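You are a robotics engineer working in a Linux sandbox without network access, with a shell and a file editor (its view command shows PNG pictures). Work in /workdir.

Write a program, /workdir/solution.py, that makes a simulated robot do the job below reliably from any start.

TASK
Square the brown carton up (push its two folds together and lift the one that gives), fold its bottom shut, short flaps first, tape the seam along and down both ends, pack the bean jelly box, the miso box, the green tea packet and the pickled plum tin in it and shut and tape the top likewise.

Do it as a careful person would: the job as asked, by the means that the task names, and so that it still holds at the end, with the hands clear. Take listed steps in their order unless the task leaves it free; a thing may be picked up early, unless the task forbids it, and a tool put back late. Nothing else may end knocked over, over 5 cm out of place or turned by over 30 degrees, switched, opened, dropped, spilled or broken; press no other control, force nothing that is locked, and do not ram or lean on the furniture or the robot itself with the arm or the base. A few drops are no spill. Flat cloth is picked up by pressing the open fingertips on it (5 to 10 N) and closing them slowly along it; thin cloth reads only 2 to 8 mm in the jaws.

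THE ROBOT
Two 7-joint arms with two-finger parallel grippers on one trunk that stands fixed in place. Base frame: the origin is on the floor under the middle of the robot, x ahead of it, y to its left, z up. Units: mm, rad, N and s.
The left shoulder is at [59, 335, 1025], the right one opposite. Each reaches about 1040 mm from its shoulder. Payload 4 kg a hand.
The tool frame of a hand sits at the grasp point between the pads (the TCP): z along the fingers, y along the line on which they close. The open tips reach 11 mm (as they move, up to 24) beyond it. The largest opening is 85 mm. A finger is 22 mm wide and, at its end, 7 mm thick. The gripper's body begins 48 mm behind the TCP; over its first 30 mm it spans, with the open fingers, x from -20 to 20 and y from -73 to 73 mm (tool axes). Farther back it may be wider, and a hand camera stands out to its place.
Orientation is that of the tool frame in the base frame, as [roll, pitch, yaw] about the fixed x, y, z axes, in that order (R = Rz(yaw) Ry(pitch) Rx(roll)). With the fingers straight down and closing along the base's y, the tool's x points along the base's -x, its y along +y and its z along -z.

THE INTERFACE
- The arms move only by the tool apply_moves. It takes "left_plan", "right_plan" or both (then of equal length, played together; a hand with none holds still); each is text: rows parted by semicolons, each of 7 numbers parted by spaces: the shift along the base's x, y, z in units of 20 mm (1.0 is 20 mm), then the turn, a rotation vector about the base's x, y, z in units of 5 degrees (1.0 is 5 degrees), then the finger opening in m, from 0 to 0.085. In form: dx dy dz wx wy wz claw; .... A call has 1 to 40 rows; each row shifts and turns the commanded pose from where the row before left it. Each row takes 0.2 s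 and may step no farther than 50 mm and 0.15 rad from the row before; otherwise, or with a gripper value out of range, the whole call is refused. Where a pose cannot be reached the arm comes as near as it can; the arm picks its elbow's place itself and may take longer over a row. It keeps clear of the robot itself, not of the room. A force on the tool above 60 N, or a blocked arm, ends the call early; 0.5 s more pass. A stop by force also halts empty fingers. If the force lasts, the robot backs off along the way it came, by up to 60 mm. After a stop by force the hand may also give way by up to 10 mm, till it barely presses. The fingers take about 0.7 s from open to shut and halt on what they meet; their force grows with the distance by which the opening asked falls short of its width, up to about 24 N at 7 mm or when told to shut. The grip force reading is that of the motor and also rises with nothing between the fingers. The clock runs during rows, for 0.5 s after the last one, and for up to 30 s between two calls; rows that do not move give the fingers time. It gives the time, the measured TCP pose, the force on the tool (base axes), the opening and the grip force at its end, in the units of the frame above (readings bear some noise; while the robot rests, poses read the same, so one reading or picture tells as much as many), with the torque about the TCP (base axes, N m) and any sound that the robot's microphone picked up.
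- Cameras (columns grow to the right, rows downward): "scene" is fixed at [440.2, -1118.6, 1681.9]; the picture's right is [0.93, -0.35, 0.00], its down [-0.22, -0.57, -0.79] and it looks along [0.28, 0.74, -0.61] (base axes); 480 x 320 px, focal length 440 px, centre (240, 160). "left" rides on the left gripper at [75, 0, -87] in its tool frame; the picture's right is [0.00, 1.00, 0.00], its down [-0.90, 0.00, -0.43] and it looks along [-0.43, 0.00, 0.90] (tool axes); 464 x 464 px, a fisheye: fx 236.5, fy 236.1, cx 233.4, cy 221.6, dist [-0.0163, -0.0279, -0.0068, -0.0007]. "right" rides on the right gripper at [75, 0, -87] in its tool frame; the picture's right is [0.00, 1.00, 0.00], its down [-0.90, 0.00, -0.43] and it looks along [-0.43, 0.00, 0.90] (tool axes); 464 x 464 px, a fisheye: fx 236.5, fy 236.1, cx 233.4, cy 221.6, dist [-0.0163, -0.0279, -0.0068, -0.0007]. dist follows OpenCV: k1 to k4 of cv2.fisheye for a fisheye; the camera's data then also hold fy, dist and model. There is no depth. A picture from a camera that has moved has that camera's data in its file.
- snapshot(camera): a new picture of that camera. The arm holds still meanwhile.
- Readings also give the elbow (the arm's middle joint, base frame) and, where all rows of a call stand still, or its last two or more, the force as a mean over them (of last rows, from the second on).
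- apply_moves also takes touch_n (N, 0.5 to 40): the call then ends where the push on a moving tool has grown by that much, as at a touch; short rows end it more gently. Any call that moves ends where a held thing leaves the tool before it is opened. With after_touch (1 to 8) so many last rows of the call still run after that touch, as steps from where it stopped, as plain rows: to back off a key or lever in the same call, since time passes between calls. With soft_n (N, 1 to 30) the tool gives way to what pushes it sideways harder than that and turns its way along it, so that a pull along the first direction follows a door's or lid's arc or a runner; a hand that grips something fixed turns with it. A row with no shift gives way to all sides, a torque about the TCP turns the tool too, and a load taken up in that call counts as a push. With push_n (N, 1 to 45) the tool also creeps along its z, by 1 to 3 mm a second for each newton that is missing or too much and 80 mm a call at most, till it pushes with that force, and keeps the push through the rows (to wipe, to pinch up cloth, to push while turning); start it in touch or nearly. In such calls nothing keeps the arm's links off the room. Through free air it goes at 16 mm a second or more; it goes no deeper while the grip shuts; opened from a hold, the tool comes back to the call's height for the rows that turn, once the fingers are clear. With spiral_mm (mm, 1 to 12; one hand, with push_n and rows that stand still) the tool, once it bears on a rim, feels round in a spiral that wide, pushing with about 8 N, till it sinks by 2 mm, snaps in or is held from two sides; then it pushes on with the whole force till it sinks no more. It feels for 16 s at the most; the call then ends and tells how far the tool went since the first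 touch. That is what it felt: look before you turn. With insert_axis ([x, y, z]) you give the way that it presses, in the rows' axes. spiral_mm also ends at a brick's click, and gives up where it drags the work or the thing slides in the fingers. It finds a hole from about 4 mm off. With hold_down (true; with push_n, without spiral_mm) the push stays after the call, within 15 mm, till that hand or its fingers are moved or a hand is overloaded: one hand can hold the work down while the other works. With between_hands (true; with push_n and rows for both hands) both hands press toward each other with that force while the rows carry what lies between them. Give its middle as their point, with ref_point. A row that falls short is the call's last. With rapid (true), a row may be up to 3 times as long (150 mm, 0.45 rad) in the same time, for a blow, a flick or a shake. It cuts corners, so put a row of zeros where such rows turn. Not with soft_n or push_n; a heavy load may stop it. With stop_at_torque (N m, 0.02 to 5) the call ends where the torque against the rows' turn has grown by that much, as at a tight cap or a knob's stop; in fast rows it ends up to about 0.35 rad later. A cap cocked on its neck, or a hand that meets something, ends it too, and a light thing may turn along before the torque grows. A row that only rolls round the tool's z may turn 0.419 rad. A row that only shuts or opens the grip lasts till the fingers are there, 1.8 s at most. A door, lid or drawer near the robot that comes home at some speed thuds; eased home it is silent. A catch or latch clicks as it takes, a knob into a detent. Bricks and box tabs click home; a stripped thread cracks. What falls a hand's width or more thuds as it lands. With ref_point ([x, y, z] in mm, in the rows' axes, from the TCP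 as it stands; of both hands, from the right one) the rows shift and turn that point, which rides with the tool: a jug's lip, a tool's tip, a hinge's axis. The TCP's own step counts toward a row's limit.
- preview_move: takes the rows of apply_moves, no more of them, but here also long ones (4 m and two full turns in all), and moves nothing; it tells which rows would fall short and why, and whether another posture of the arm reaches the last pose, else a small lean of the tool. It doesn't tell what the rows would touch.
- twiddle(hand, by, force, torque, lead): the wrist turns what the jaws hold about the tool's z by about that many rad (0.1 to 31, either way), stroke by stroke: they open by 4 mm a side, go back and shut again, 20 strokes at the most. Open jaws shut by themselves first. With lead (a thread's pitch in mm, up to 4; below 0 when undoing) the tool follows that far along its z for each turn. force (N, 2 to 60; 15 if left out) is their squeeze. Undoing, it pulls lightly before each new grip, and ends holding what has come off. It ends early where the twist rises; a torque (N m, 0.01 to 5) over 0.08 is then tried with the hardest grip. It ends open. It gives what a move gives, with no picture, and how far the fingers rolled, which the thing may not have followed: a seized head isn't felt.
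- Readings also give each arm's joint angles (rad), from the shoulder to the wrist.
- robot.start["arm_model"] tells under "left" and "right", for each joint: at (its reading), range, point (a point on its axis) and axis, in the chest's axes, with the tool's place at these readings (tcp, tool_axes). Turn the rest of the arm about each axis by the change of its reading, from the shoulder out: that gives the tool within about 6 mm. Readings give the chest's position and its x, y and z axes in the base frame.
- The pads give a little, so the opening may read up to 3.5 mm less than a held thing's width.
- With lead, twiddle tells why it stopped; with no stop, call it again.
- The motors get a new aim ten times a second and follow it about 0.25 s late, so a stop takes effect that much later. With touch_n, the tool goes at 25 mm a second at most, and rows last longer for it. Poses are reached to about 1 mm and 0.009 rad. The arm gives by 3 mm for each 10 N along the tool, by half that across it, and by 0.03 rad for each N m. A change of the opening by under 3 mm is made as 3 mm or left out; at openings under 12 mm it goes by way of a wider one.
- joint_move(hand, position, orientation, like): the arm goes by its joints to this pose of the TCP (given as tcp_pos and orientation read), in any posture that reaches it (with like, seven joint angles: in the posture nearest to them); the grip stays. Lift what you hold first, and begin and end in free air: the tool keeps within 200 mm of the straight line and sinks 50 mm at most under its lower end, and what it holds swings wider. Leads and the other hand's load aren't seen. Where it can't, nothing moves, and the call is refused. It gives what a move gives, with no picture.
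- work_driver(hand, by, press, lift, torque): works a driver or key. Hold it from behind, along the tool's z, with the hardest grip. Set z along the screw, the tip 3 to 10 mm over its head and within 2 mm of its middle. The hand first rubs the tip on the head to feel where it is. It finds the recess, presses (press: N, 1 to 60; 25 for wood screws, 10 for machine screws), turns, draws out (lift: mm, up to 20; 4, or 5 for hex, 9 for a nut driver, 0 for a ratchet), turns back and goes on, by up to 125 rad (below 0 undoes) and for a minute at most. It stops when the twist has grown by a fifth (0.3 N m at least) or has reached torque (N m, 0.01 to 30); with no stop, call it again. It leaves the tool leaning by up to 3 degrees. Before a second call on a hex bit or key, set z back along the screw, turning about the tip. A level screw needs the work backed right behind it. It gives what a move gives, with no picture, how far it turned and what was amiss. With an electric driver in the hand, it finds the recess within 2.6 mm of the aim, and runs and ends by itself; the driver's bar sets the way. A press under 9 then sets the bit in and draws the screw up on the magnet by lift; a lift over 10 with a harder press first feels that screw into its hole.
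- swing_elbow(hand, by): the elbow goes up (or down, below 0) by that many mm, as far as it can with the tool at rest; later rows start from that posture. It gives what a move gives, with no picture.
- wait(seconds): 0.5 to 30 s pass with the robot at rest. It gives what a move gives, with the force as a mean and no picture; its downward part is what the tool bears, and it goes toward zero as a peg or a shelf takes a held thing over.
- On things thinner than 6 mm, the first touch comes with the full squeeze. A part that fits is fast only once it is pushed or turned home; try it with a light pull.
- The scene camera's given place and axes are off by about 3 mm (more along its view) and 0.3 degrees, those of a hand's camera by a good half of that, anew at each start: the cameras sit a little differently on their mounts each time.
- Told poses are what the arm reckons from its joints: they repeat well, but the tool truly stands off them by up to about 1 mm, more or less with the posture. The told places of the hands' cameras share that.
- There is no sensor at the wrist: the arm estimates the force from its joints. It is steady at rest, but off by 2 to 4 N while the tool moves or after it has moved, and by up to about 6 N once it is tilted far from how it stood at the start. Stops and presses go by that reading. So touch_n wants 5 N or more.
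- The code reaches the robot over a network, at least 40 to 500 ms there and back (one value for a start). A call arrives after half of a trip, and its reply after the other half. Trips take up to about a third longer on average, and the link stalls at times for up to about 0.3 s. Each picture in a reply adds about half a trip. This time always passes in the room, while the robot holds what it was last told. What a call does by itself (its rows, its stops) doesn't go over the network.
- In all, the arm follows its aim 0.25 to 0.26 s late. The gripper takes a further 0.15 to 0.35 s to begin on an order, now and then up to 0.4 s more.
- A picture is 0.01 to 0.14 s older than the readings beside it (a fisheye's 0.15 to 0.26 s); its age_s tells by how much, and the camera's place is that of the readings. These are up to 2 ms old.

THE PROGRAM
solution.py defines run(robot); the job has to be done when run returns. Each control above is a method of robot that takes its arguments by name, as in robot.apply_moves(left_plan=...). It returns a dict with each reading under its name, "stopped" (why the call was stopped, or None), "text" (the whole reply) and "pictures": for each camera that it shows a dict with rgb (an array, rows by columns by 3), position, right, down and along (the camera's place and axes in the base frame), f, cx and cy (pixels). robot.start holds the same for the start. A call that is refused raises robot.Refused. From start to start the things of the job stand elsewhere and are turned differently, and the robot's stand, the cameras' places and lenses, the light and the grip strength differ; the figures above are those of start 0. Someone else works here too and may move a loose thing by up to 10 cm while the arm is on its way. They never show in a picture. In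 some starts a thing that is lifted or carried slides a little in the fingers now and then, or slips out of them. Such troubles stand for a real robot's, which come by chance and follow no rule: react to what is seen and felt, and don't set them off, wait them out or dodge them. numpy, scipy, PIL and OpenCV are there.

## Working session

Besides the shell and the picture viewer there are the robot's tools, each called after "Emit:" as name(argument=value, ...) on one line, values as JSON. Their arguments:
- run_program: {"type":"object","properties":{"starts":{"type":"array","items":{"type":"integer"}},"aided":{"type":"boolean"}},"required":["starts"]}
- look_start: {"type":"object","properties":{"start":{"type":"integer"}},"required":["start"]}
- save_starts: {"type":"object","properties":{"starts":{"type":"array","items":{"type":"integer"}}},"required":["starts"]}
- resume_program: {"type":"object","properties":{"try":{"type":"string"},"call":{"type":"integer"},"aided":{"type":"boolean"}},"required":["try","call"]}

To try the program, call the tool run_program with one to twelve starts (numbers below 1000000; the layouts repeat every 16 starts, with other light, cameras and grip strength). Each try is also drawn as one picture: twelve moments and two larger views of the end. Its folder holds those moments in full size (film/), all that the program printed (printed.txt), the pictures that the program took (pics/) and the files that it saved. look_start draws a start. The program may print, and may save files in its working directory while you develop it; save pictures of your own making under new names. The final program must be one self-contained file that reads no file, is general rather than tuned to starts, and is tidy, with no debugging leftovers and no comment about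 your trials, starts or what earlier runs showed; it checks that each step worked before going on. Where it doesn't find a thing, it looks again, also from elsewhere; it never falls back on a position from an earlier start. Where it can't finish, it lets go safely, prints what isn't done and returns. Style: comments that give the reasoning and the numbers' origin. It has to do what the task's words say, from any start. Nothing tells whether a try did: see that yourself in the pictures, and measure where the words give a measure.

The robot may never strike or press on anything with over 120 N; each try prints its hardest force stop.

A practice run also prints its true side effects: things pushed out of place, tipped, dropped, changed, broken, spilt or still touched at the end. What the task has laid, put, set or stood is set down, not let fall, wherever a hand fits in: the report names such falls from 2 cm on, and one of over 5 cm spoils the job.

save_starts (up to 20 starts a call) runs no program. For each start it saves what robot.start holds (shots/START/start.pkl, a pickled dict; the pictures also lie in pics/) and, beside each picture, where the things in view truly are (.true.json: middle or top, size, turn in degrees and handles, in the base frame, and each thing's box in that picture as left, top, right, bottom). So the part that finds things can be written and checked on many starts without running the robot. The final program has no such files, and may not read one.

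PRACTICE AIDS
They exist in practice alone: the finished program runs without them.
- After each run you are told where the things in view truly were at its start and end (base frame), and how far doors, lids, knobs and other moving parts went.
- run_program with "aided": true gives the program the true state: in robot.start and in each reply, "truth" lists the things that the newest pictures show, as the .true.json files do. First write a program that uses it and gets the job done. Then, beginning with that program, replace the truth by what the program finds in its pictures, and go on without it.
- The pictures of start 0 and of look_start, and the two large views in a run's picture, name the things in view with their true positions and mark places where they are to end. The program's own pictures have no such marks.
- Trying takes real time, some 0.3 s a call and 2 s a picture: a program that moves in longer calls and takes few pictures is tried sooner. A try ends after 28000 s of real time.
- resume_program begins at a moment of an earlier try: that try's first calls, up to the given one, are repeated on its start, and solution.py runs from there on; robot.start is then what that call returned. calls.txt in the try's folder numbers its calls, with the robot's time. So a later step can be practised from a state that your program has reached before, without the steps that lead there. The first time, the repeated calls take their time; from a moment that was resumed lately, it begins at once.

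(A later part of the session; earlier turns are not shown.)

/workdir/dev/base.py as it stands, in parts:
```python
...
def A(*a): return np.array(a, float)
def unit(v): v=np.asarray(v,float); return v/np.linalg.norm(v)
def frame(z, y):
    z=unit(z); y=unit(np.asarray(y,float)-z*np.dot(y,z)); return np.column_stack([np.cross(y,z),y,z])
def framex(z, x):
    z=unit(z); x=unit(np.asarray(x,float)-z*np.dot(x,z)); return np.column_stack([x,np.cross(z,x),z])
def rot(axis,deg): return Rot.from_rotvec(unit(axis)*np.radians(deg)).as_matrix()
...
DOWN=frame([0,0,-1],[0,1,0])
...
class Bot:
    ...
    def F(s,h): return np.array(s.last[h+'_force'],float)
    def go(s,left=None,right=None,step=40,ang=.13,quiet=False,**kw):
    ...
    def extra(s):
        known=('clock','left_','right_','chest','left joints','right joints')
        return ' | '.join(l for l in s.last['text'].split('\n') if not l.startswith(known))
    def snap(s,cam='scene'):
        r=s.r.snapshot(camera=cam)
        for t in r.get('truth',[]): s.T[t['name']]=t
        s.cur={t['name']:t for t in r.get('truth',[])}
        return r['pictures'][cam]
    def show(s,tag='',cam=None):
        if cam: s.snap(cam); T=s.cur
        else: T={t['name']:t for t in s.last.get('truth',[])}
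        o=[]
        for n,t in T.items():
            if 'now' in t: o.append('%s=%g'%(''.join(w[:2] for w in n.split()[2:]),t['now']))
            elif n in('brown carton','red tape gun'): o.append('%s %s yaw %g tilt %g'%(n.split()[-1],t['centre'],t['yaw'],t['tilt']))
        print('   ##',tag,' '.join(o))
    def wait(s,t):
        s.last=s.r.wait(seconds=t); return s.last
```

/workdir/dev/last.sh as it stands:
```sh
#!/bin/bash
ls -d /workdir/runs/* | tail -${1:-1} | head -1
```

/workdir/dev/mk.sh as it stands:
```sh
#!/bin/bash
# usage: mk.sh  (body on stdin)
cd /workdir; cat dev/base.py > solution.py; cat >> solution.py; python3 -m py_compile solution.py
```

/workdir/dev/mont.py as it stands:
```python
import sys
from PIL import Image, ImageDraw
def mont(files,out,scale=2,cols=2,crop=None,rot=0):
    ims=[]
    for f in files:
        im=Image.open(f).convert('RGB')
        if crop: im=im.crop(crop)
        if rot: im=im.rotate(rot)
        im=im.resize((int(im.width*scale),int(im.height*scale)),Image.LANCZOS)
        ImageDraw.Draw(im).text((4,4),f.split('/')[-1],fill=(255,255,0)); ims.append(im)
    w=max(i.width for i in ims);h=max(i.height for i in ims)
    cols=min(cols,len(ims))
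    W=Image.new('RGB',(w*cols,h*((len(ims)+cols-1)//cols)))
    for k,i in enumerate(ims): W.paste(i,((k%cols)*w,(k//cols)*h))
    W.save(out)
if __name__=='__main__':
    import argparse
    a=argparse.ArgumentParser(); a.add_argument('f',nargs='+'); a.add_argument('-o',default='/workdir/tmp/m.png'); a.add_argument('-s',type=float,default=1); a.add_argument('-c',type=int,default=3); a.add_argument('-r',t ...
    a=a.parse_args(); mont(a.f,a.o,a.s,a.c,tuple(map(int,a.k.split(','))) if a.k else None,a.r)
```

```bash
cd /workdir; cat >> dev/base.py <<'EOF'
_log=open('log.txt','w')
def print(*a):
    _log.write(' '.join(str(x) for x in a)+'\n'); _log.flush()
def carton_frame(T):
    t=T['brown carton left wall']; v=-unit(t['axis']); u=np.cross(Z,v)   # v: bottom->top flaps, u: to the left
    piv=A(*t['pivot']); return piv,u,v
EOF
cat > dev/log.sh <<'EOF'
#!/bin/bash
d=$(/workdir/dev/last.sh ${1:-1}); cat $(find $d -name log.txt | head -1) | cut -c1-${2:-220}
EOF
chmod +x dev/log.sh
python3 - <<'EOF'
import re
s=open('/workdir/dev/base.py').read()
s=s.replace("""            if 'now' in t: o.append(""","""            if 'now' in t and (n.endswith('left wall') or ('flap' in n and abs(t['now'])>0.5)): o.append(""")
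s=s.replace("elif n in('brown carton','red tape gun')","elif n=='brown carton' or (n=='red tape gun' and s.gun)")
s=s.replace("s.T={}","s.T={}; s.gun=False")
s=s.replace("return ' | '.join(l for l","return ' | '.join(l.split('; the commanded')[0] for l").replace("'right joints')","'right joints','stops so far')")
open('/workdir/dev/base.py','w').write(s)
EOF
dev/mk.sh <<'EOF'
def run(robot):
    b=Bot(robot); b.snap('right'); b.snap('left')
    piv,u,v=carton_frame(b.T)
    L=piv+u*150; Rr=piv-u*220; L[2]=Rr[2]=0
    def pose(edge,side,lean):
        z=unit(-Z*np.cos(np.radians(lean))-side*u*np.sin(np.radians(lean)))
        R=frame(z,u)
        return edge-z*23.5+R[:,1]*side*7.3,R
    b.go(left=(*pose(L+u*12+Z*800,1,10),0),right=(*pose(Rr-u*12+Z*800,-1,15),0))
    b.snap('left')
    for zr in (748.6,747,750):
        b.go(left=pose(L+u*12+Z*743,1,10),right=pose(Rr-u*12+Z*zr,-1,15),step=10)
        b.go(left=pose(L-u*2+Z*743,1,10),right=pose(Rr+u*2+Z*zr,-1,15),step=3)
        b.show('touch %g'%zr)
        for k in range(1,5):
            b.go(left=pose(L-u*(2+k*4)+Z*743,1,10),right=pose(Rr+u*(2+k*4)+Z*(zr+k*1.0),-1,15),step=2)
            b.show(k)
        a=[t for t in b.last['truth'] if t['name'].endswith('left wall')][0]['now']
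        if a>3: break
        b.go(left=pose(L+u*12+Z*743,1,10),right=pose(Rr-u*12+Z*(zr+4),-1,15),step=10)
    b.show('d','scene'); b.snap('left'); b.snap('right')
EOF
```

```text
(no output)
```

Emit:
run_program(starts=[4], aided=true)

```text
start 4: the program ran to its end; ended at 13 s after 13 calls; force stops 0; side effects: carton is still touched; carton right is still touched; carton back is still touched; carton left is still touched; picture: runs/006_start4/film.png
truly, at the start (base frame, mm): brown carton middle [657.0, -30.0, 742.0], turned -94.0 degrees; bean jelly box middle [741.0, 259.0, 758.0], turned -91.0 degrees; brown carton inside top [613.0, -27.0, 818.0], turned -94.0 degrees; miso box middle [664.0, 301.0, 764.0], turned -91.0 degrees; green tea packet middle [582.0, 302.0, 762.0], turned -91.0 degrees; pickled plum tin middle [618.0, 205.0, 765.0], turned -91.0 degrees; brown carton back bottom flap middle [558.0, -173.0, 751.0], turned to 0.0 degrees (shut 90.0, open 0.0); brown carton front bottom flap middle [569.0, -24.0, 742.0], turned to 0.0 degrees (shut 90.0, open 0.0); brown carton back wall middle [647.0, -180.0, 751.0], turned to 178.0 degrees (shut 90.0, open 0.0); green tray middle [659.0, 261.0, 747.0], turned -91.0 degrees; brown carton left bottom flap middle [575.0, 11.0, 748.0], turned to 0.0 degrees (shut 90.0, open 0.0); brown carton left wall middle [660.0, 5.0, 748.0], turned to 2.0 degrees (shut 90.0, open 0.0); brown carton back top flap middle [735.0, -186.0, 751.0], turned to 0.0 degrees (shut 90.0, open 0.0); brown carton front top flap middle [746.0, -36.0, 742.0], turned to 0.0 degrees (shut 90.0, open 0.0); brown carton left top flap middle [745.0, -1.0, 748.0], turned to 0.0 degrees (shut 90.0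, open 0.0); red tape gun middle [705.0, -434.0, 769.0], turned -8.0 degrees
truly, at the end (base frame, mm): brown carton middle [660.0, -30.0, 742.0], turned -94.0 degrees; bean jelly box middle [741.0, 259.0, 758.0], turned -91.0 degrees; brown carton inside top [616.0, -27.0, 818.0], turned -94.0 degrees; miso box middle [664.0, 301.0, 764.0], turned -91.0 degrees; green tea packet middle [582.0, 302.0, 762.0], turned -91.0 degrees; pickled plum tin middle [618.0, 205.0, 765.0], turned -91.0 degrees; brown carton left wall middle [663.0, 5.0, 750.0], turned to 3.2 degrees (shut 90.0, open 0.0); brown carton right wall middle [647.0, -215.0, 746.0], turned to 3.2 degrees (shut 90.0, open 0.0); brown carton left bottom flap middle [578.0, 11.0, 750.0], turned to 0.0 degrees (shut 90.0, open 0.0); brown carton left top flap middle [748.0, -1.0, 750.0], turned to 0.0 degrees (shut 90.0, open 0.0); brown carton back wall middle [649.0, -179.0, 754.0], turned to 176.8 degrees (shut 90.0, open 0.0); brown carton right bottom flap middle [562.0, -208.0, 746.0], turned to -0.0 degrees (shut 90.0, open 0.0); brown carton front bottom flap middle [572.0, -23.0, 742.0], turned to 0.0 degrees (shut 90.0, open 0.0); brown carton back top flap middle [738.0, -186.0, 754.0], turned to 0.0 degrees (shut 90.0, open 0.0); brown carton back bottom flap middle [561.0, -173.0, 754.0], turned to 0.0 degrees (shut 90.0, open 0.0); red tape gun middle [705.0, -434.0, 769.0], turned -8.0 degrees
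truly, parts that move: brown carton back bottom flap turns from 90 (shut) to 0 (open) degrees: 0 at the start, 0 to 0 on the way, 0 at the end; brown carton front bottom flap turns from 90 (shut) to 0 (open) degrees: 0 at the start, 0 to 0 on the way, 0 at the end; brown carton back wall turns from 90 (shut) to 0 (open) degrees: 178 at the start, 176.8 to 178 on the way, 176.8 at the end; brown carton left bottom flap turns from 90 (shut) to 0 (open) degrees: 0 at the start, 0 to 0 on the way, 0 at the end; brown carton left wall turns from 90 (shut) to 0 (open) degrees: 2 at the start, 2 to 3.2 on the way, 3.2 at the end; brown carton back top flap turns from 90 (shut) to 0 (open) degrees: 0 at the start, 0 to 0 on the way, 0 at the end; brown carton front top flap turns from 90 (shut) to 0 (open) degrees: 0 at the start, 0 to 0 on the way, 0 at the end; brown carton left top flap turns from 90 (shut) to 0 (open) degrees: 0 at the start, 0 to 0 on the way, 0 at the end
```

```bash
cd /workdir; dev/log.sh
```

```text
  3.4 L [667.1 102.8 821.9] err [0.4 0.8 1.2] 0.3deg F [-0.6  0.4 -0.6] gap 0.0 20.0 
  3.4 R [ 637.9 -314.5  820.8] err [0.  1.4 0.6] 0.1deg F [-1.7 -0.5  0. ] gap 0.0 17.8 
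  6.1 L [667.1 102.8 764.9] err [-0.1  0.9  1.3] 0.2deg F [-0.5  0.2  1. ] gap 0.0 20.3 
  6.1 R [ 637.9 -314.5  769.4] err [ 0.5  0.1 -0.5] 0.1deg F [-1.8  0.2  0. ] gap 0.0 18.2 
  7.8 L [666.1  88.9 764.9] err [-0.6  0.9  0.8] 0.2deg F [-0.8  0.8 -1.2] gap 0.0 20.5 
  7.8 R [ 638.9 -300.6  769.4] err [-0.3 -0.1 -0. ] 0.2deg F [-1.5 -1.2 -1.4] gap 0.0 17.8 
   ## touch 748.6 carton [657.0, -30.0, 742.0] yaw -94 tilt 0 lewa=2
  9.0 L [665.8  84.9 764.9] err [0.5 4.4 0.8] 0.5deg F [-1.2  4.1 -0.3] gap 0.0 20.5 
  9.0 R [ 639.1 -296.6  770.4] err [ 0.4 -3.5 -0.6] 0.4deg F [-1.7 -5.5 -0.8] gap 0.0 17.9 
   ## 1 carton [658.0, -30.0, 742.0] yaw -94 tilt 0 lewa=2
 10.2 L [665.6  80.9 764.9] err [2.  7.6 1.1] 0.9deg F [-0.5  8.7 -0.2] gap 0.0 19.8 
 10.2 R [ 639.4 -292.6  771.4] err [ 0.5 -7.2 -0.6] 0.7deg F [-2.2 -8.9 -0.9] gap 0.0 18.7 
   ## 2 carton [659.0, -30.0, 742.0] yaw -94 tilt 0 lewa=2
 11.4 L [665.3  76.9 764.9] err [ 2.8 11.1  1.2] 1.2deg F [-0.7 12.   0.6] gap 0.0 20.0 
 11.4 R [ 639.7 -288.6  772.4] err [  1.  -10.9  -0.9] 1.1deg F [ -1.8 -12.1  -0.2] gap 0.0 18.4 
   ## 3 carton [660.0, -30.0, 742.0] yaw -94 tilt 0 lewa=2.7
 12.7 L [665.   72.9 764.9] err [ 3.5 14.6  1.5] 1.5deg F [-1.5 15.8  1.4] gap 0.0 20.1 
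 12.7 R [ 640.  -284.6  773.4] err [  1.2 -14.7  -0.6] 1.4deg F [ -3.3 -15.9   0. ] gap 0.0 17.7 
   ## 4 carton [660.0, -30.0, 742.0] yaw -94 tilt 0 lewa=3.2
   ## d carton [660.0, -30.0, 742.0] yaw -94 tilt 0 lewa=3.2
```

```bash
cd /workdir; dev/mk.sh <<'EOF'
def run(robot):
    b=Bot(robot); b.snap('right'); b.snap('left')
    piv,u,v=carton_frame(b.T)
    L=piv+u*150; Rr=piv-u*220; L[2]=Rr[2]=0
    def pose(edge,side,lean):
        z=unit(-Z*np.cos(np.radians(lean))-side*u*np.sin(np.radians(lean)))
        R=frame(z,u)
        return edge-z*23.5+R[:,1]*side*7.3,R
    b.go(left=(*pose(L+u*12+Z*800,1,10),0),right=(*pose(Rr-u*12+Z*800,-1,15),0))
    b.snap('left')
    b.go(left=pose(L+u*12+Z*743,1,10),right=pose(Rr-u*12+Z*748.6,-1,15),step=10)
    b.go(left=pose(L-u*14+Z*743,1,10),right=pose(Rr+u*14+Z*749.5,-1,15),step=3)
    C=L-u*220+Z*743.2
    def arc(a,r=150): return C+r*(-u*np.cos(np.radians(a))+Z*np.sin(np.radians(a)))
    for a,pre in ((4,14),(6,13),(9,11),(12,9),(16,7),(20,5),(30,3)):
        b.go(left=pose(L-u*pre+Z*743,1,10),right=pose(arc(a)+u*pre,-1,15),step=3); b.show(a)
    b.go(left=pose(L+Z*751,1,40),right=pose(arc(35,148),-1,40),step=5,ang=.06); b.show(a)
    def outer(a,r=135): return arc(a,r)+3.2*(-u*np.sin(np.radians(a))-Z*np.cos(np.radians(a)))
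    b.go(right=pose(outer(45,145),-1,55),step=5,ang=.06); b.show(45)
    for a in (60,75,90):
        b.go(right=pose(outer(a,140),-1,55),step=8); print(b.F('left')); b.show(a)
    b.snap('scene')
    for top in (90,110,125):
        b.go(right=[pose(outer(a,140),-1,55) for a in np.linspace(70,top,8)],step=8); b.show('top %d'%top)
        b.wait(2); print(b.F('left'),b.F('right'))
        b.go(right=[pose(outer(a,140),-1,55) for a in np.linspace(top,50,8)],step=8); b.show('released')
        b.wait(3); b.show('later')
    b.show('d','scene'); b.snap('left'); b.snap('right')
EOF
```

```text
(no output)
```

Emit:
run_program(starts=[4], aided=true)

```text
start 4: the program ran to its end; ended at 76 s after 34 calls; force stops 0; side effects: carton back is still touched; carton right is still touched; picture: runs/007_start4/film.png
truly, at the start (base frame, mm): brown carton middle [657.0, -30.0, 742.0], turned -94.0 degrees; bean jelly box middle [741.0, 259.0, 758.0], turned -91.0 degrees; brown carton inside top [613.0, -27.0, 818.0], turned -94.0 degrees; miso box middle [664.0, 301.0, 764.0], turned -91.0 degrees; green tea packet middle [582.0, 302.0, 762.0], turned -91.0 degrees; pickled plum tin middle [618.0, 205.0, 765.0], turned -91.0 degrees; brown carton back bottom flap middle [558.0, -173.0, 751.0], turned to 0.0 degrees (shut 90.0, open 0.0); brown carton front bottom flap middle [569.0, -24.0, 742.0], turned to 0.0 degrees (shut 90.0, open 0.0); brown carton back wall middle [647.0, -180.0, 751.0], turned to 178.0 degrees (shut 90.0, open 0.0); green tray middle [659.0, 261.0, 747.0], turned -91.0 degrees; brown carton left bottom flap middle [575.0, 11.0, 748.0], turned to 0.0 degrees (shut 90.0, open 0.0); brown carton left wall middle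 [660.0, 5.0, 748.0], turned to 2.0 degrees (shut 90.0, open 0.0); brown carton back top flap middle [735.0, -186.0, 751.0], turned to 0.0 degrees (shut 90.0, open 0.0); brown carton front top flap middle [746.0, -36.0, 742.0], turned to 0.0 degrees (shut 90.0, open 0.0); brown carton left top flap middle [745.0, -1.0, 748.0], turned to 0.0 degrees (shut 90.0, open 0.0); red tape gun middle [705.0, -434.0, 769.0], turned -8.0 degrees
truly, at the end (base frame, mm): brown carton middle [640.0, -219.0, 742.0], turned -95.0 degrees; bean jelly box middle [741.0, 259.0, 758.0], turned -91.0 degrees; brown carton inside top [595.0, -216.0, 818.0], turned -95.0 degrees; miso box middle [664.0, 301.0, 764.0], turned -91.0 degrees; green tea packet middle [582.0, 302.0, 762.0], turned -91.0 degrees; pickled plum tin middle [618.0, 205.0, 765.0], turned -91.0 degrees; brown carton right wall middle [635.0, -277.0, 798.0], turned to 135.0 degrees (shut 90.0, open 0.0); brown carton right top flap middle [719.0, -285.0, 798.0], turned to 0.0 degrees (shut 90.0, open 0.0); brown carton right bottom flap middle [550.0, -270.0, 798.0], turned to 0.0 degrees (shut 90.0, open 0.0); brown carton back wall middle [649.0, -114.0, 851.0], turned to 45.0 degrees (shut 90.0, open 0.0); brown carton back top flap middle [737.0, -121.0, 851.0], turned to 0.0 degrees (shut 90.0, open 0.0); brown carton back bottom flap middle [560.0, -106.0, 851.0], turned to 0.0 degrees (shut 90.0, open 0.0); brown carton front bottom flap middle [551.0, -212.0, 742.0], turned to 0.1 degrees (shut 90.0, open 0.0); brown carton left wall middle [654.0, -56.0, 795.0], turned to 135.0 degrees (shut 90.0, open 0.0); green tray middle [659.0, 261.0, 747.0], turned -91.0 degrees; brown carton left bottom flap middle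 [569.0, -48.0, 795.0], turned to 0.0 degrees (shut 90.0, open 0.0)
truly, parts that move: brown carton back bottom flap turns from 90 (shut) to 0 (open) degrees: 0 at the start, 0 to 0 on the way, 0 at the end; brown carton front bottom flap turns from 90 (shut) to 0 (open) degrees: 0 at the start, 0 to 0.1 on the way, 0.1 at the end; brown carton back wall turns from 90 (shut) to 0 (open) degrees: 178 at the start, 45 to 178 on the way, 45 at the end; brown carton left bottom flap turns from 90 (shut) to 0 (open) degrees: 0 at the start, 0 to 0 on the way, 0 at the end; brown carton left wall turns from 90 (shut) to 0 (open) degrees: 2 at the start, 2 to 135 on the way, 135 at the end; brown carton back top flap turns from 90 (shut) to 0 (open) degrees: 0 at the start, 0 to 0 on the way, 0 at the end; brown carton front top flap turns from 90 (shut) to 0 (open) degrees: 0 at the start, 0 to 0.1 on the way, 0.1 at the end; brown carton left top flap turns from 90 (shut) to 0 (open) degrees: 0 at the start, 0 to 0 on the way, 0 at the end
```

```bash
cd /workdir; dev/log.sh; python3 dev/mont.py $(ls $(dev/last.sh)/pics/*.png | tail -4) -s 1.5 -c 2
```

```text
  3.0 L [667.1 102.8 821.9] err [ 0.4 -0.2 -0.5] 0.1deg F [-0.6  0.8  0.1] gap 0.0 20.0 
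  3.0 R [ 637.9 -314.5  820.8] err [ 0.  -0.1 -0.6] 0.3deg F [-1.6  0.1 -0.1] gap 0.0 17.9 
  5.0 L [667.1 102.8 764.9] err [-0.3  0.5 -0.2] 0.0deg F [-1.7 -0.9  1.9] gap 0.0 20.3 
  5.0 R [ 637.9 -314.5  769.4] err [ 0.   0.  -0.3] 0.2deg F [-1.9 -0.2 -0.2] gap 0.0 18.3 
  7.4 L [665.3  76.9 764.9] err [ 2.2 11.5  0.3] 1.1deg F [-0.8 13.6  1.4] gap 0.0 20.3 
  7.4 R [ 639.7 -288.6  770.3] err [  0.3 -10.8  -0.4] 0.9deg F [ -2.5 -11.7  -0.2] gap 0.0 17.6 
  8.5 L [665.3  76.9 764.9] err [ 2.2 11.4  0.3] 1.2deg F [-1.1 13.2  1.7] gap 0.0 19.8 
  8.5 R [ 639.7 -288.2  774.5] err [  0.1 -10.9  -0.8] 1.1deg F [ -2.2 -13.4  -0.7] gap 0.0 17.8 
   ## 4 carton [659.0, -30.0, 742.0] yaw -94 tilt 0 lewa=3.6
  9.5 L [665.4  77.9 764.9] err [ 2.5 10.3  0.4] 1.1deg F [-1.5 13.1  1.4] gap 0.0 20.2 
  9.5 R [ 639.7 -288.8  779.7] err [  0.9 -10.1  -0.9] 1.0deg F [ -2.2 -12.   -0.5] gap 0.0 18.5 
   ## 6 carton [659.0, -30.0, 742.0] yaw -94 tilt 0 lewa=5.5
 10.7 L [665.5  79.9 764.9] err [2.3 8.6 0.3] 0.9deg F [-0.2 10.3  0.6] gap 0.0 20.2 
 10.7 R [ 639.6 -289.7  787.5] err [ 0.2 -8.3 -0.8] 0.8deg F [-2.3 -9.5 -0.2] gap 0.0 17.7 
   ## 9 carton [659.0, -30.0, 742.0] yaw -94 tilt 0 lewa=8
 11.9 L [665.6  81.9 764.9] err [1.5 7.  0.6] 0.8deg F [0.3 8.5 0.3] gap 0.0 19.8 
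 11.9 R [ 639.6 -290.3  795.2] err [ 0.4 -6.7 -0.7] 0.6deg F [-2.  -8.4 -0.5] gap 0.0 18.3 
   ## 12 carton [658.0, -29.0, 745.0] yaw -94 tilt 1 lewa=8
 13.4 L [665.8  83.9 764.9] err [0.9 5.8 0.4] 0.7deg F [-0.3  7.1  0.4] gap 0.0 20.3 
 13.4 R [ 639.6 -289.8  805.4] err [ 0.5 -5.9 -0.7] 0.6deg F [-2.7 -8.2  0. ] gap 0.0 18.1 
   ## 16 carton [658.0, -29.0, 748.0] yaw -94 tilt 3 lewa=8
 14.8 L [665.9  85.9 764.9] err [0.8 5.5 0.3] 0.7deg F [-0.8  6.1 -0.1] gap 0.0 20.0 
 14.8 R [ 639.7 -288.6  815.3] err [ 0.2 -4.8 -1. ] 0.6deg F [-1.3 -7.7 -0.8] gap 0.0 18.5 
   ## 20 carton [658.0, -27.0, 750.0] yaw -94 tilt 5 lewa=8
 17.2 L [666.1  87.9 764.9] err [0.4 6.  0.2] 0.7deg F [-1.2  6.4  0.8] gap 0.0 20.5 
 17.2 R [ 640.3 -279.5  839. ] err [ 0.9 -7.  -0.4] 0.6deg F [-2.3 -9.   1. ] gap 0.0 18.1 
   ## 30 carton [658.0, -24.0, 758.0] yaw -94 tilt 8 lewa=8
 19.6 L [666.9 100.3 764.3] err [ 1.   7.2 -2.5] 0.8deg F [-0.2  7.2 -2. ] gap 0.0 20.4 
 19.6 R [ 640.2 -281.4  841.4] err [ 1.5 -5.5  0.2] 0.6deg F [-3.4 -8.4  2.2] gap 0.0 17.9 
   ## 30 carton [659.0, -19.0, 761.0] yaw -94 tilt 9 lewa=9.6
 21.3 R [ 641.2 -267.7  851. ] err [ 1.  -3.   0.3] 0.2deg F [-3.5 -4.9  1. ] gap 0.0 18.2 
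   ## 45 carton [658.0, -25.0, 744.0] yaw -94 tilt 1 lewa=41.6
 22.9 R [ 643.4 -235.8  870.3] err [ 1.7 -6.8  5.2] 0.6deg F [-4.2 -9.1  7.8] gap 0.0 18.3 
[-0.6  7.1 -1.5]
   ## 60 carton [659.0, -22.0, 744.0] yaw -94 tilt 1 lewa=55.2
 24.5 R [ 645.7 -202.4  885.1] err [ 2.2 -4.4  8.5] 0.7deg F [-5.6 -8.8 13.6] gap 0.0 18.2 
[-0.7  9.  -1.2]
   ## 75 carton [659.0, -23.0, 744.0] yaw -94 tilt 1 lewa=71.5
 26.1 R [ 648.3 -166.4  890.7] err [0.6 0.1 0.4] 0.1deg F [-2.9 -2.9  1.1] gap 0.0 18.2 
[-0.5  2.4 -0.9]
   ## 90 carton [657.0, -32.0, 746.0] yaw -94 tilt 2 lewa=87.9
 29.8 R [ 648.3 -166.4  890.7] err [ 0.5  0.4 -0.7] 0.1deg F [-3.4 -2.7  2.5] gap 0.0 18.3 
   ## top 90 carton [657.0, -32.0, 746.0] yaw -94 tilt 2 lewa=88.3
[-0.8  1.3 -0.3] [-3.4 -2.   2.2]
 36.0 R [ 642.  -255.4  855.9] err [ 0.5  0.  -0.3] 0.1deg F [-3.1 -0.9  0.2] gap 0.0 18.2 
   ## released carton [657.0, -29.0, 742.0] yaw -94 tilt 0 lewa=50.4
   ## later carton [657.0, -28.0, 742.0] yaw -94 tilt 0 lewa=50.3
 44.5 R [ 651.6 -118.4  883.4] err [ 1.  -2.2  0.2] 0.3deg F [-3.9 -7.   0.7] gap 0.0 18.6 
   ## top 110 carton [655.0, -77.0, 752.0] yaw -94 tilt 5 lewa=130.7
[-0.1  6.9 -0.6] [-4.  -6.8  0.5]
 52.1 R [ 642.  -255.4  855.9] err [-0.1  0.1 -0.5] 0.1deg F [-3.4 -0.6  1.1] gap 0.0 18.6 
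   ## released carton [654.0, -77.0, 742.0] yaw -94 tilt 0 lewa=79.3
   ## later carton [654.0, -77.0, 742.0] yaw -94 tilt 0 lewa=79.3
 62.0 R [653.9 -85.7 867.2] err [ 4.5 -9.4 14.2] 0.9deg F [ -3.4 -15.7  22.1] gap 0.0 18.3 
   ## top 125 carton [660.0, -71.0, 753.0] yaw -93 tilt 6 lewa=135
[ 0.8 16.2 -4.5] [ -3.4 -15.8  22. ]
 71.4 R [ 642.  -255.4  855.9] err [-3.5 21.8 14.4] 2.6deg F [-1.9 14.2 43.7] gap 0.0 18.0 
   ## released carton [640.0, -218.0, 742.0] yaw -95 tilt 0 lewa=135
   ## later carton [640.0, -219.0, 742.0] yaw -95 tilt 0 lewa=135
   ## d carton [640.0, -219.0, 742.0] yaw -95 tilt 0 lewa=135
```

View /workdir/tmp/m.png

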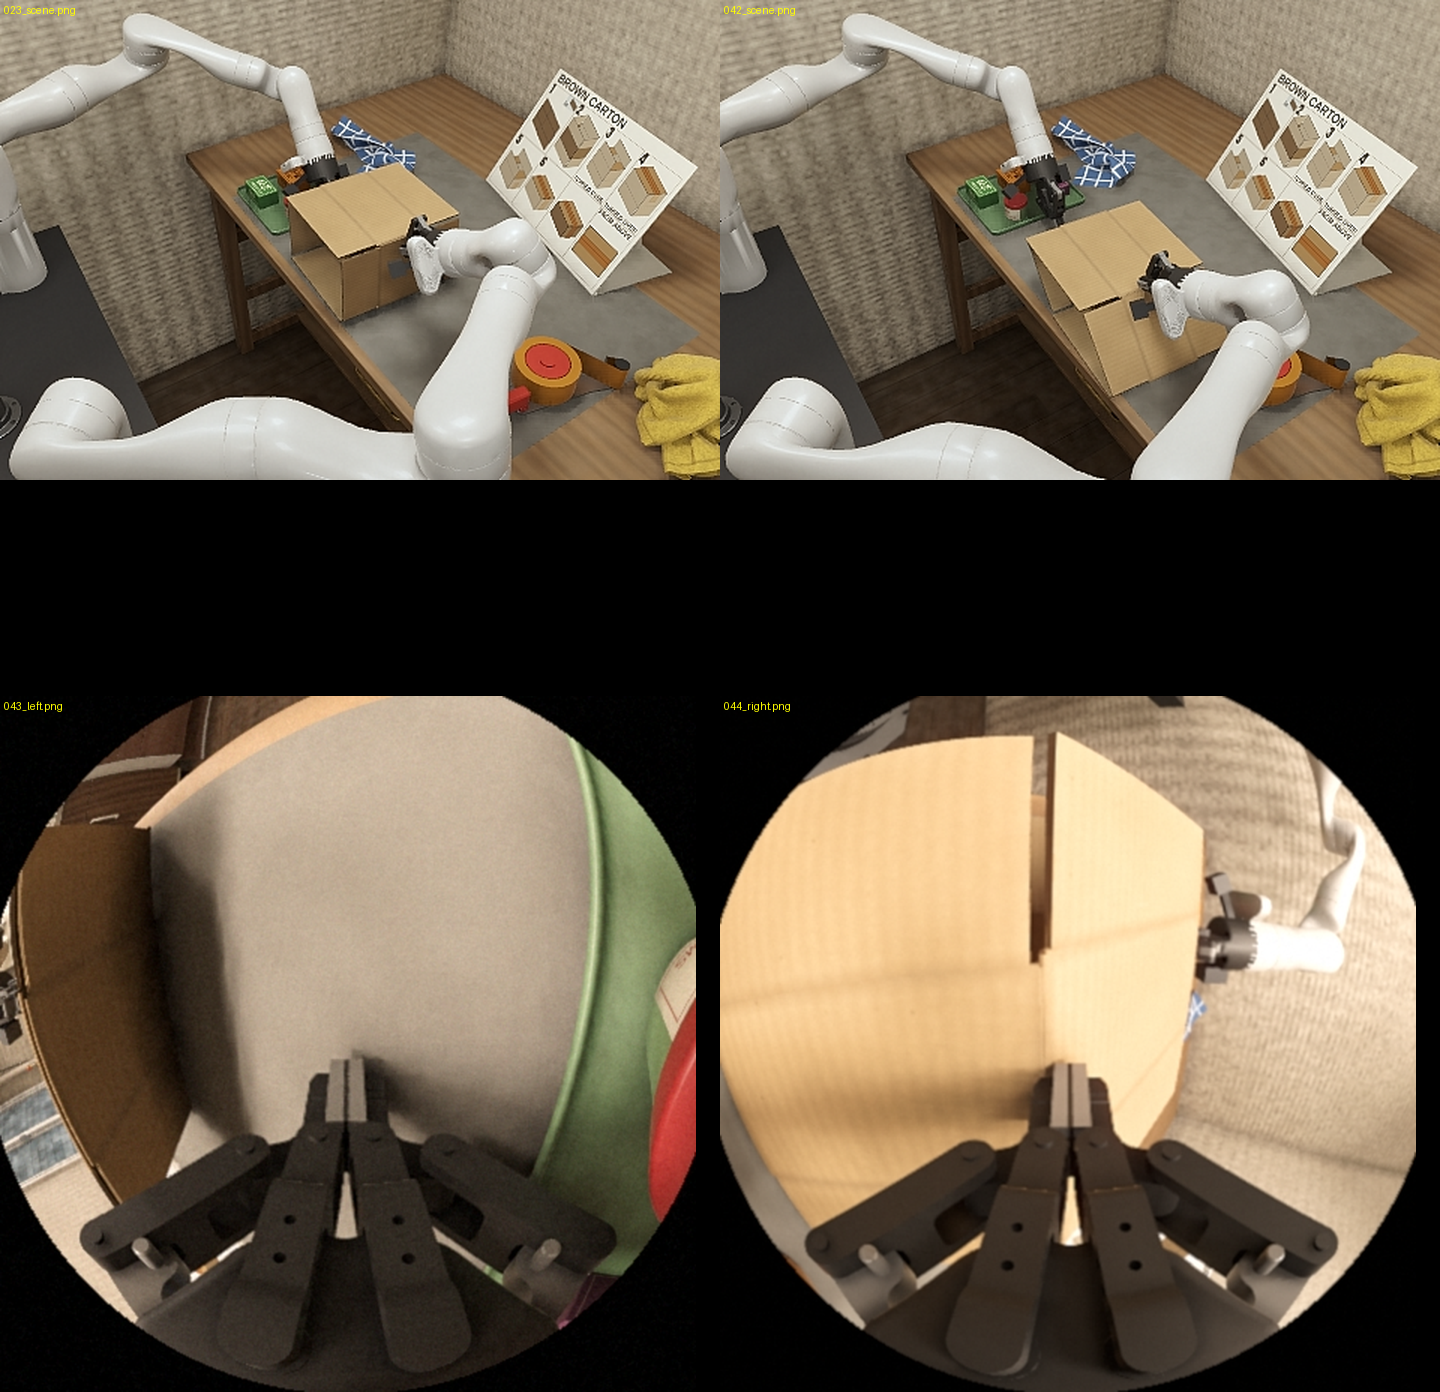

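```bash
cd /workdir; cat >> dev/base.py <<'EOF'
CAM=A(75,0,-87)
def look_pose(cam_pos,target,up):
    "tool pose whose camera at cam_pos looks at target; tool x (camera side) points roughly along up"
    a=unit(np.asarray(target,float)-cam_pos); x=unit(np.asarray(up,float)-a*np.dot(up,a))
    z=0.903*a+0.429*x; R=framex(z,x); return np.asarray(cam_pos,float)-R@CAM,R
EOF
dev/mk.sh <<'EOF'
def run(robot):
    b=Bot(robot); b.gun=True
    b.go(right=(A(560,-400,1000),rot(Z,80)@DOWN,85))
    b.go(right=(A(600,-440,1000),rot(Z,170)@rot(Y,20)@DOWN,85))
    def cam(c,t,up,tilt=0):
        p,R=look_pose(A(*c),A(*t),A(*up)); b.go(right=(p,R)); b.show('','right')
    cam((720,-440,1000),(740,-440,770),(1,0.1,0))
    cam((840,-450,935),(845,-450,770),(1,0.1,0))
    cam((780,-400,950),(845,-450,770),(1,0.3,0))
    cam((760,-530,950),(845,-450,770),(1,0.3,0))
    cam((640,-440,960),(640,-440,770),(1,0.1,0))
    # show the hands to each other
    b.go(right=(A(550,-150,1000),framex(Y,X)),left=(A(550,130,1020),DOWN,0))
    b.snap('right')
    b.go(left=(A(550,130,930),rot(Z,0)@DOWN,0)); b.snap('right')
    b.go(left=(A(550,130,930),rot(Z,-90)@DOWN,0)); b.snap('right')
    print(b.last['text'])
    b.go(left=(None,None,85)); b.wait(1); b.snap('right')
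EOF
```

```text
(no output)
```

Emit:
run_program(starts=[4], aided=true)

```text
start 4: the program ran to its end; ended at 19 s after 21 calls; force stops 0; side effects: none; picture: runs/008_start4/film.png
truly, at the start (base frame, mm): brown carton middle [657.0, -30.0, 742.0], turned -94.0 degrees; bean jelly box middle [741.0, 259.0, 758.0], turned -91.0 degrees; brown carton inside top [613.0, -27.0, 818.0], turned -94.0 degrees; miso box middle [664.0, 301.0, 764.0], turned -91.0 degrees; green tea packet middle [582.0, 302.0, 762.0], turned -91.0 degrees; pickled plum tin middle [618.0, 205.0, 765.0], turned -91.0 degrees; brown carton back bottom flap middle [558.0, -173.0, 751.0], turned to 0.0 degrees (shut 90.0, open 0.0); brown carton front bottom flap middle [569.0, -24.0, 742.0], turned to 0.0 degrees (shut 90.0, open 0.0); brown carton back wall middle [647.0, -180.0, 751.0], turned to 178.0 degrees (shut 90.0, open 0.0); green tray middle [659.0, 261.0, 747.0], turned -91.0 degrees; brown carton left bottom flap middle [575.0, 11.0, 748.0], turned to 0.0 degrees (shut 90.0, open 0.0); brown carton left wall middle [660.0, 5.0, 748.0], turned to 2.0 degrees (shut 90.0, open 0.0); brown carton back top flap middle [735.0, -186.0, 751.0], turned to 0.0 degrees (shut 90.0, open 0.0); brown carton front top flap middle [746.0, -36.0, 742.0], turned to 0.0 degrees (shut 90.0, open 0.0); brown carton left top flap middle [745.0, -1.0, 748.0], turned to 0.0 degrees (shut 90.0, open 0.0); red tape gun middle [705.0, -434.0, 769.0], turned -8.0 degrees
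truly, at the end (base frame, mm): brown carton middle [657.0, -30.0, 742.0], turned -94.0 degrees; bean jelly box middle [741.0, 259.0, 758.0], turned -91.0 degrees; brown carton inside top [613.0, -27.0, 818.0], turned -94.0 degrees; miso box middle [664.0, 301.0, 764.0], turned -91.0 degrees; green tea packet middle [582.0, 302.0, 762.0], turned -91.0 degrees; pickled plum tin middle [618.0, 205.0, 765.0], turned -91.0 degrees; brown carton left bottom flap middle [575.0, 11.0, 748.0], turned to 0.0 degrees (shut 90.0, open 0.0); brown carton front bottom flap middle [569.0, -24.0, 742.0], turned to 0.0 degrees (shut 90.0, open 0.0); brown carton left wall middle [660.0, 5.0, 748.0], turned to 2.0 degrees (shut 90.0, open 0.0); green tray middle [659.0, 261.0, 747.0], turned -91.0 degrees; brown carton back bottom flap middle [558.0, -173.0, 751.0], turned to 0.0 degrees (shut 90.0, open 0.0); brown carton back wall middle [647.0, -180.0, 751.0], turned to 178.0 degrees (shut 90.0, open 0.0); brown carton left top flap middle [745.0, -1.0, 748.0], turned to 0.0 degrees (shut 90.0, open 0.0); red tape gun middle [705.0, -434.0, 769.0], turned -8.0 degrees; brown carton back top flap middle [735.0, -186.0, 751.0], turned to 0.0 degrees (shut 90.0, open 0.0); tea towel middle [896.0, 333.0, 757.0], its own corners [[934.0, 461.0, 741.0], [906.0, 367.0, 741.0], [786.0, 240.0, 741.0], [999.0, 277.0, 741.0]], 30% lying open
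truly, parts that move: brown carton back bottom flap turns from 90 (shut) to 0 (open) degrees: 0 at the start, 0 to 0 on the way, 0 at the end; brown carton front bottom flap turns from 90 (shut) to 0 (open) degrees: 0 at the start, 0 to 0 on the way, 0 at the end; brown carton back wall turns from 90 (shut) to 0 (open) degrees: 178 at the start, 178 to 178 on the way, 178 at the end; brown carton left bottom flap turns from 90 (shut) to 0 (open) degrees: 0 at the start, 0 to 0 on the way, 0 at the end; brown carton left wall turns from 90 (shut) to 0 (open) degrees: 2 at the start, 2 to 2 on the way, 2 at the end; brown carton back top flap turns from 90 (shut) to 0 (open) degrees: 0 at the start, 0 to 0 on the way, 0 at the end; brown carton front top flap turns from 90 (shut) to 0 (open) degrees: 0 at the start, 0 to 0 on the way, 0 at the end; brown carton left top flap turns from 90 (shut) to 0 (open) degrees: 0 at the start, 0 to 0 on the way, 0 at the end
```

```bash
cd /workdir; dev/log.sh; python3 dev/mont.py $(ls $(dev/last.sh)/pics/*.png | tail -9) -s 1.3 -c 3
```

```text
  2.8 R [ 560. -400. 1000.] err [-11.5  95.3   2.5] 27.9deg F [-0.6 -0.5 -0.7] gap 85.1 0.0 right hand out of reach, approached as far as the arm can: row 8 (row 8: joint 6, 7 at its end (1 is at the shoulder); short by 
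  3.6 R [ 600. -440. 1000.] err [-51.6 135.3   2.6] 118.5deg F [-0.5 -0.5 -0.7] gap 85.1 0.1 right hand out of reach, approached as far as the arm can: row 1 (row 1: joint 6, 7 at its end (1 is at the shoulder); short by
  4.5 R [ 699.5 -443.   887. ] err [-151.9  138.8  114.6] 134.9deg F [-0.5  0.6  0.2] gap 85.1 0.0 right hand out of reach, approached as far as the arm can: row 1 (row 1: joint 6, 7 at its end (1 is at the shoulder); sh
   ##  carton [657.0, -30.0, 742.0] yaw -94 tilt 0 gun [705.0, -434.0, 769.0] yaw -8 tilt 0 lewa=2
  5.5 R [ 813.1 -453.   823.4] err [-265.5  148.9  177.2] 134.0deg F [-1.3  0.6  0.1] gap 85.1 0.1 right hand out of reach, approached as far as the arm can: row 1 (row 1: joint 6, 7 at its end (1 is at the shoulder); sh
   ##  carton [657.0, -30.0, 742.0] yaw -94 tilt 0 gun [705.0, -434.0, 769.0] yaw -8 tilt 0 lewa=2
  6.5 R [ 788.9 -438.9  842.3] err [-241.4  134.7  157.2] 152.8deg F [-1.3  0.1 -0.1] gap 85.1 0.1 right hand out of reach, approached as far as the arm can: row 1 (row 1: joint 6, 7 at its end (1 is at the shoulder); sh
   ##  carton [657.0, -30.0, 742.0] yaw -94 tilt 0 gun [705.0, -434.0, 769.0] yaw -8 tilt 0 lewa=2
  7.5 R [ 777.3 -492.4  842.9] err [-229.7  188.4  155.7] 139.8deg F [-1.   0.2 -0.8] gap 85.1 0.0 right hand out of reach, approached as far as the arm can: row 1 (row 1: joint 6, 7 at its end (1 is at the shoulder); sh
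   ##  carton [657.0, -30.0, 742.0] yaw -94 tilt 0 gun [705.0, -434.0, 769.0] yaw -8 tilt 0 lewa=2
  8.5 R [ 609.7 -443.   849.2] err [-62.6 138.7 149.2] 133.1deg F [-1.  -0.4 -0.6] gap 85.1 0.1 right hand out of reach, approached as far as the arm can: row 1 (row 1: joint 6, 7 at its end (1 is at the shoulder); short
   ##  carton [657.0, -30.0, 742.0] yaw -94 tilt 0 gun [705.0, -434.0, 769.0] yaw -8 tilt 0 lewa=2
 10.2 L [ 550.  130. 1020.] err [-31.6 156.  -19.7] 0.1deg F [-0.1  1.4 -1.1] gap 0.0 19.8 right hand out of reach, approached as far as the arm can: row 2 (row 2: joint 6, 7 at its end (1 is at the shoulder); short by 3
 10.2 R [ 550. -150. 1000.] err [  -4.8 -144.1   -2.3] 134.4deg F [-1.2 -0.6 -0.4] gap 85.1 0.0 right hand out of reach, approached as far as the arm can: row 2 (row 2: joint 6, 7 at its end (1 is at the shoulder); short
 12.2 L [550. 130. 930.] err [-0.7 -0.4 -0.2] 0.1deg F [-1.9 -0.2 -1.5] gap 0.0 19.8 
 15.6 L [550. 130. 930.] err [-1.6 -0.4 -0.4] 20.9deg F [-1.5 -0.3  0.2] gap 0.0 19.8 left hand out of reach, approached as far as the arm can: row 11 (row 11: joint 6, 7 at its end (1 is at the shoulder); short by 1.0 m
clock: 15.6
left_tcp_pos: [548.4, 129.6, 929.6]
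left_orientation: [3.135, 0.002, 1.936]
left_force: [-1.5, -0.3, 0.2]
left_wrist_torque: [0.09, -0.25, -0.01]
left_finger_gap: 0.0
left_finger_force: 19.8
left_joint angles: [-0.12, 1.435, -2.037, 1.368, 1.529, 2.051, 3.058]
left_elbow: [471.0, 395.0, 1087.9]
left hand out of reach, approached as far as the arm can: row 11 (row 11: joint 6, 7 at its end (1 is at the shoulder); short by 1.0 mm and 0.122 rad)
right_tcp_pos: [544.6, -294.0, 997.4]
right_orientation: [-3.061, 0.091, -2.115]
right_force: [-1.4, -0.4, -0.3]
right_wrist_torque: [-0.08, -0.21, -0.01]
right_finger_gap: 85.1
right_finger_force: 0.1
right_joint angles: [-0.524, 1.325, -2.14, 1.531, 1.408, 2.049, 3.06]
right_elbow: [405.0, -547.1, 1132.0]
left joints allow a turn about the tool's z of: [0.0, -6.283]
chest position: [-0.0, 0.1, 1024.8]
chest axes: [[1.0, 0.0, 0.0], [0.0, 1.0, 0.0], [0.0, 0.0, 1.0]]
 17.4 L [550. 130. 930.] err [-1.4 -0.4 -0.3] 21.0deg F [-1.   0.   0.3] gap 85.1 0.1 
```

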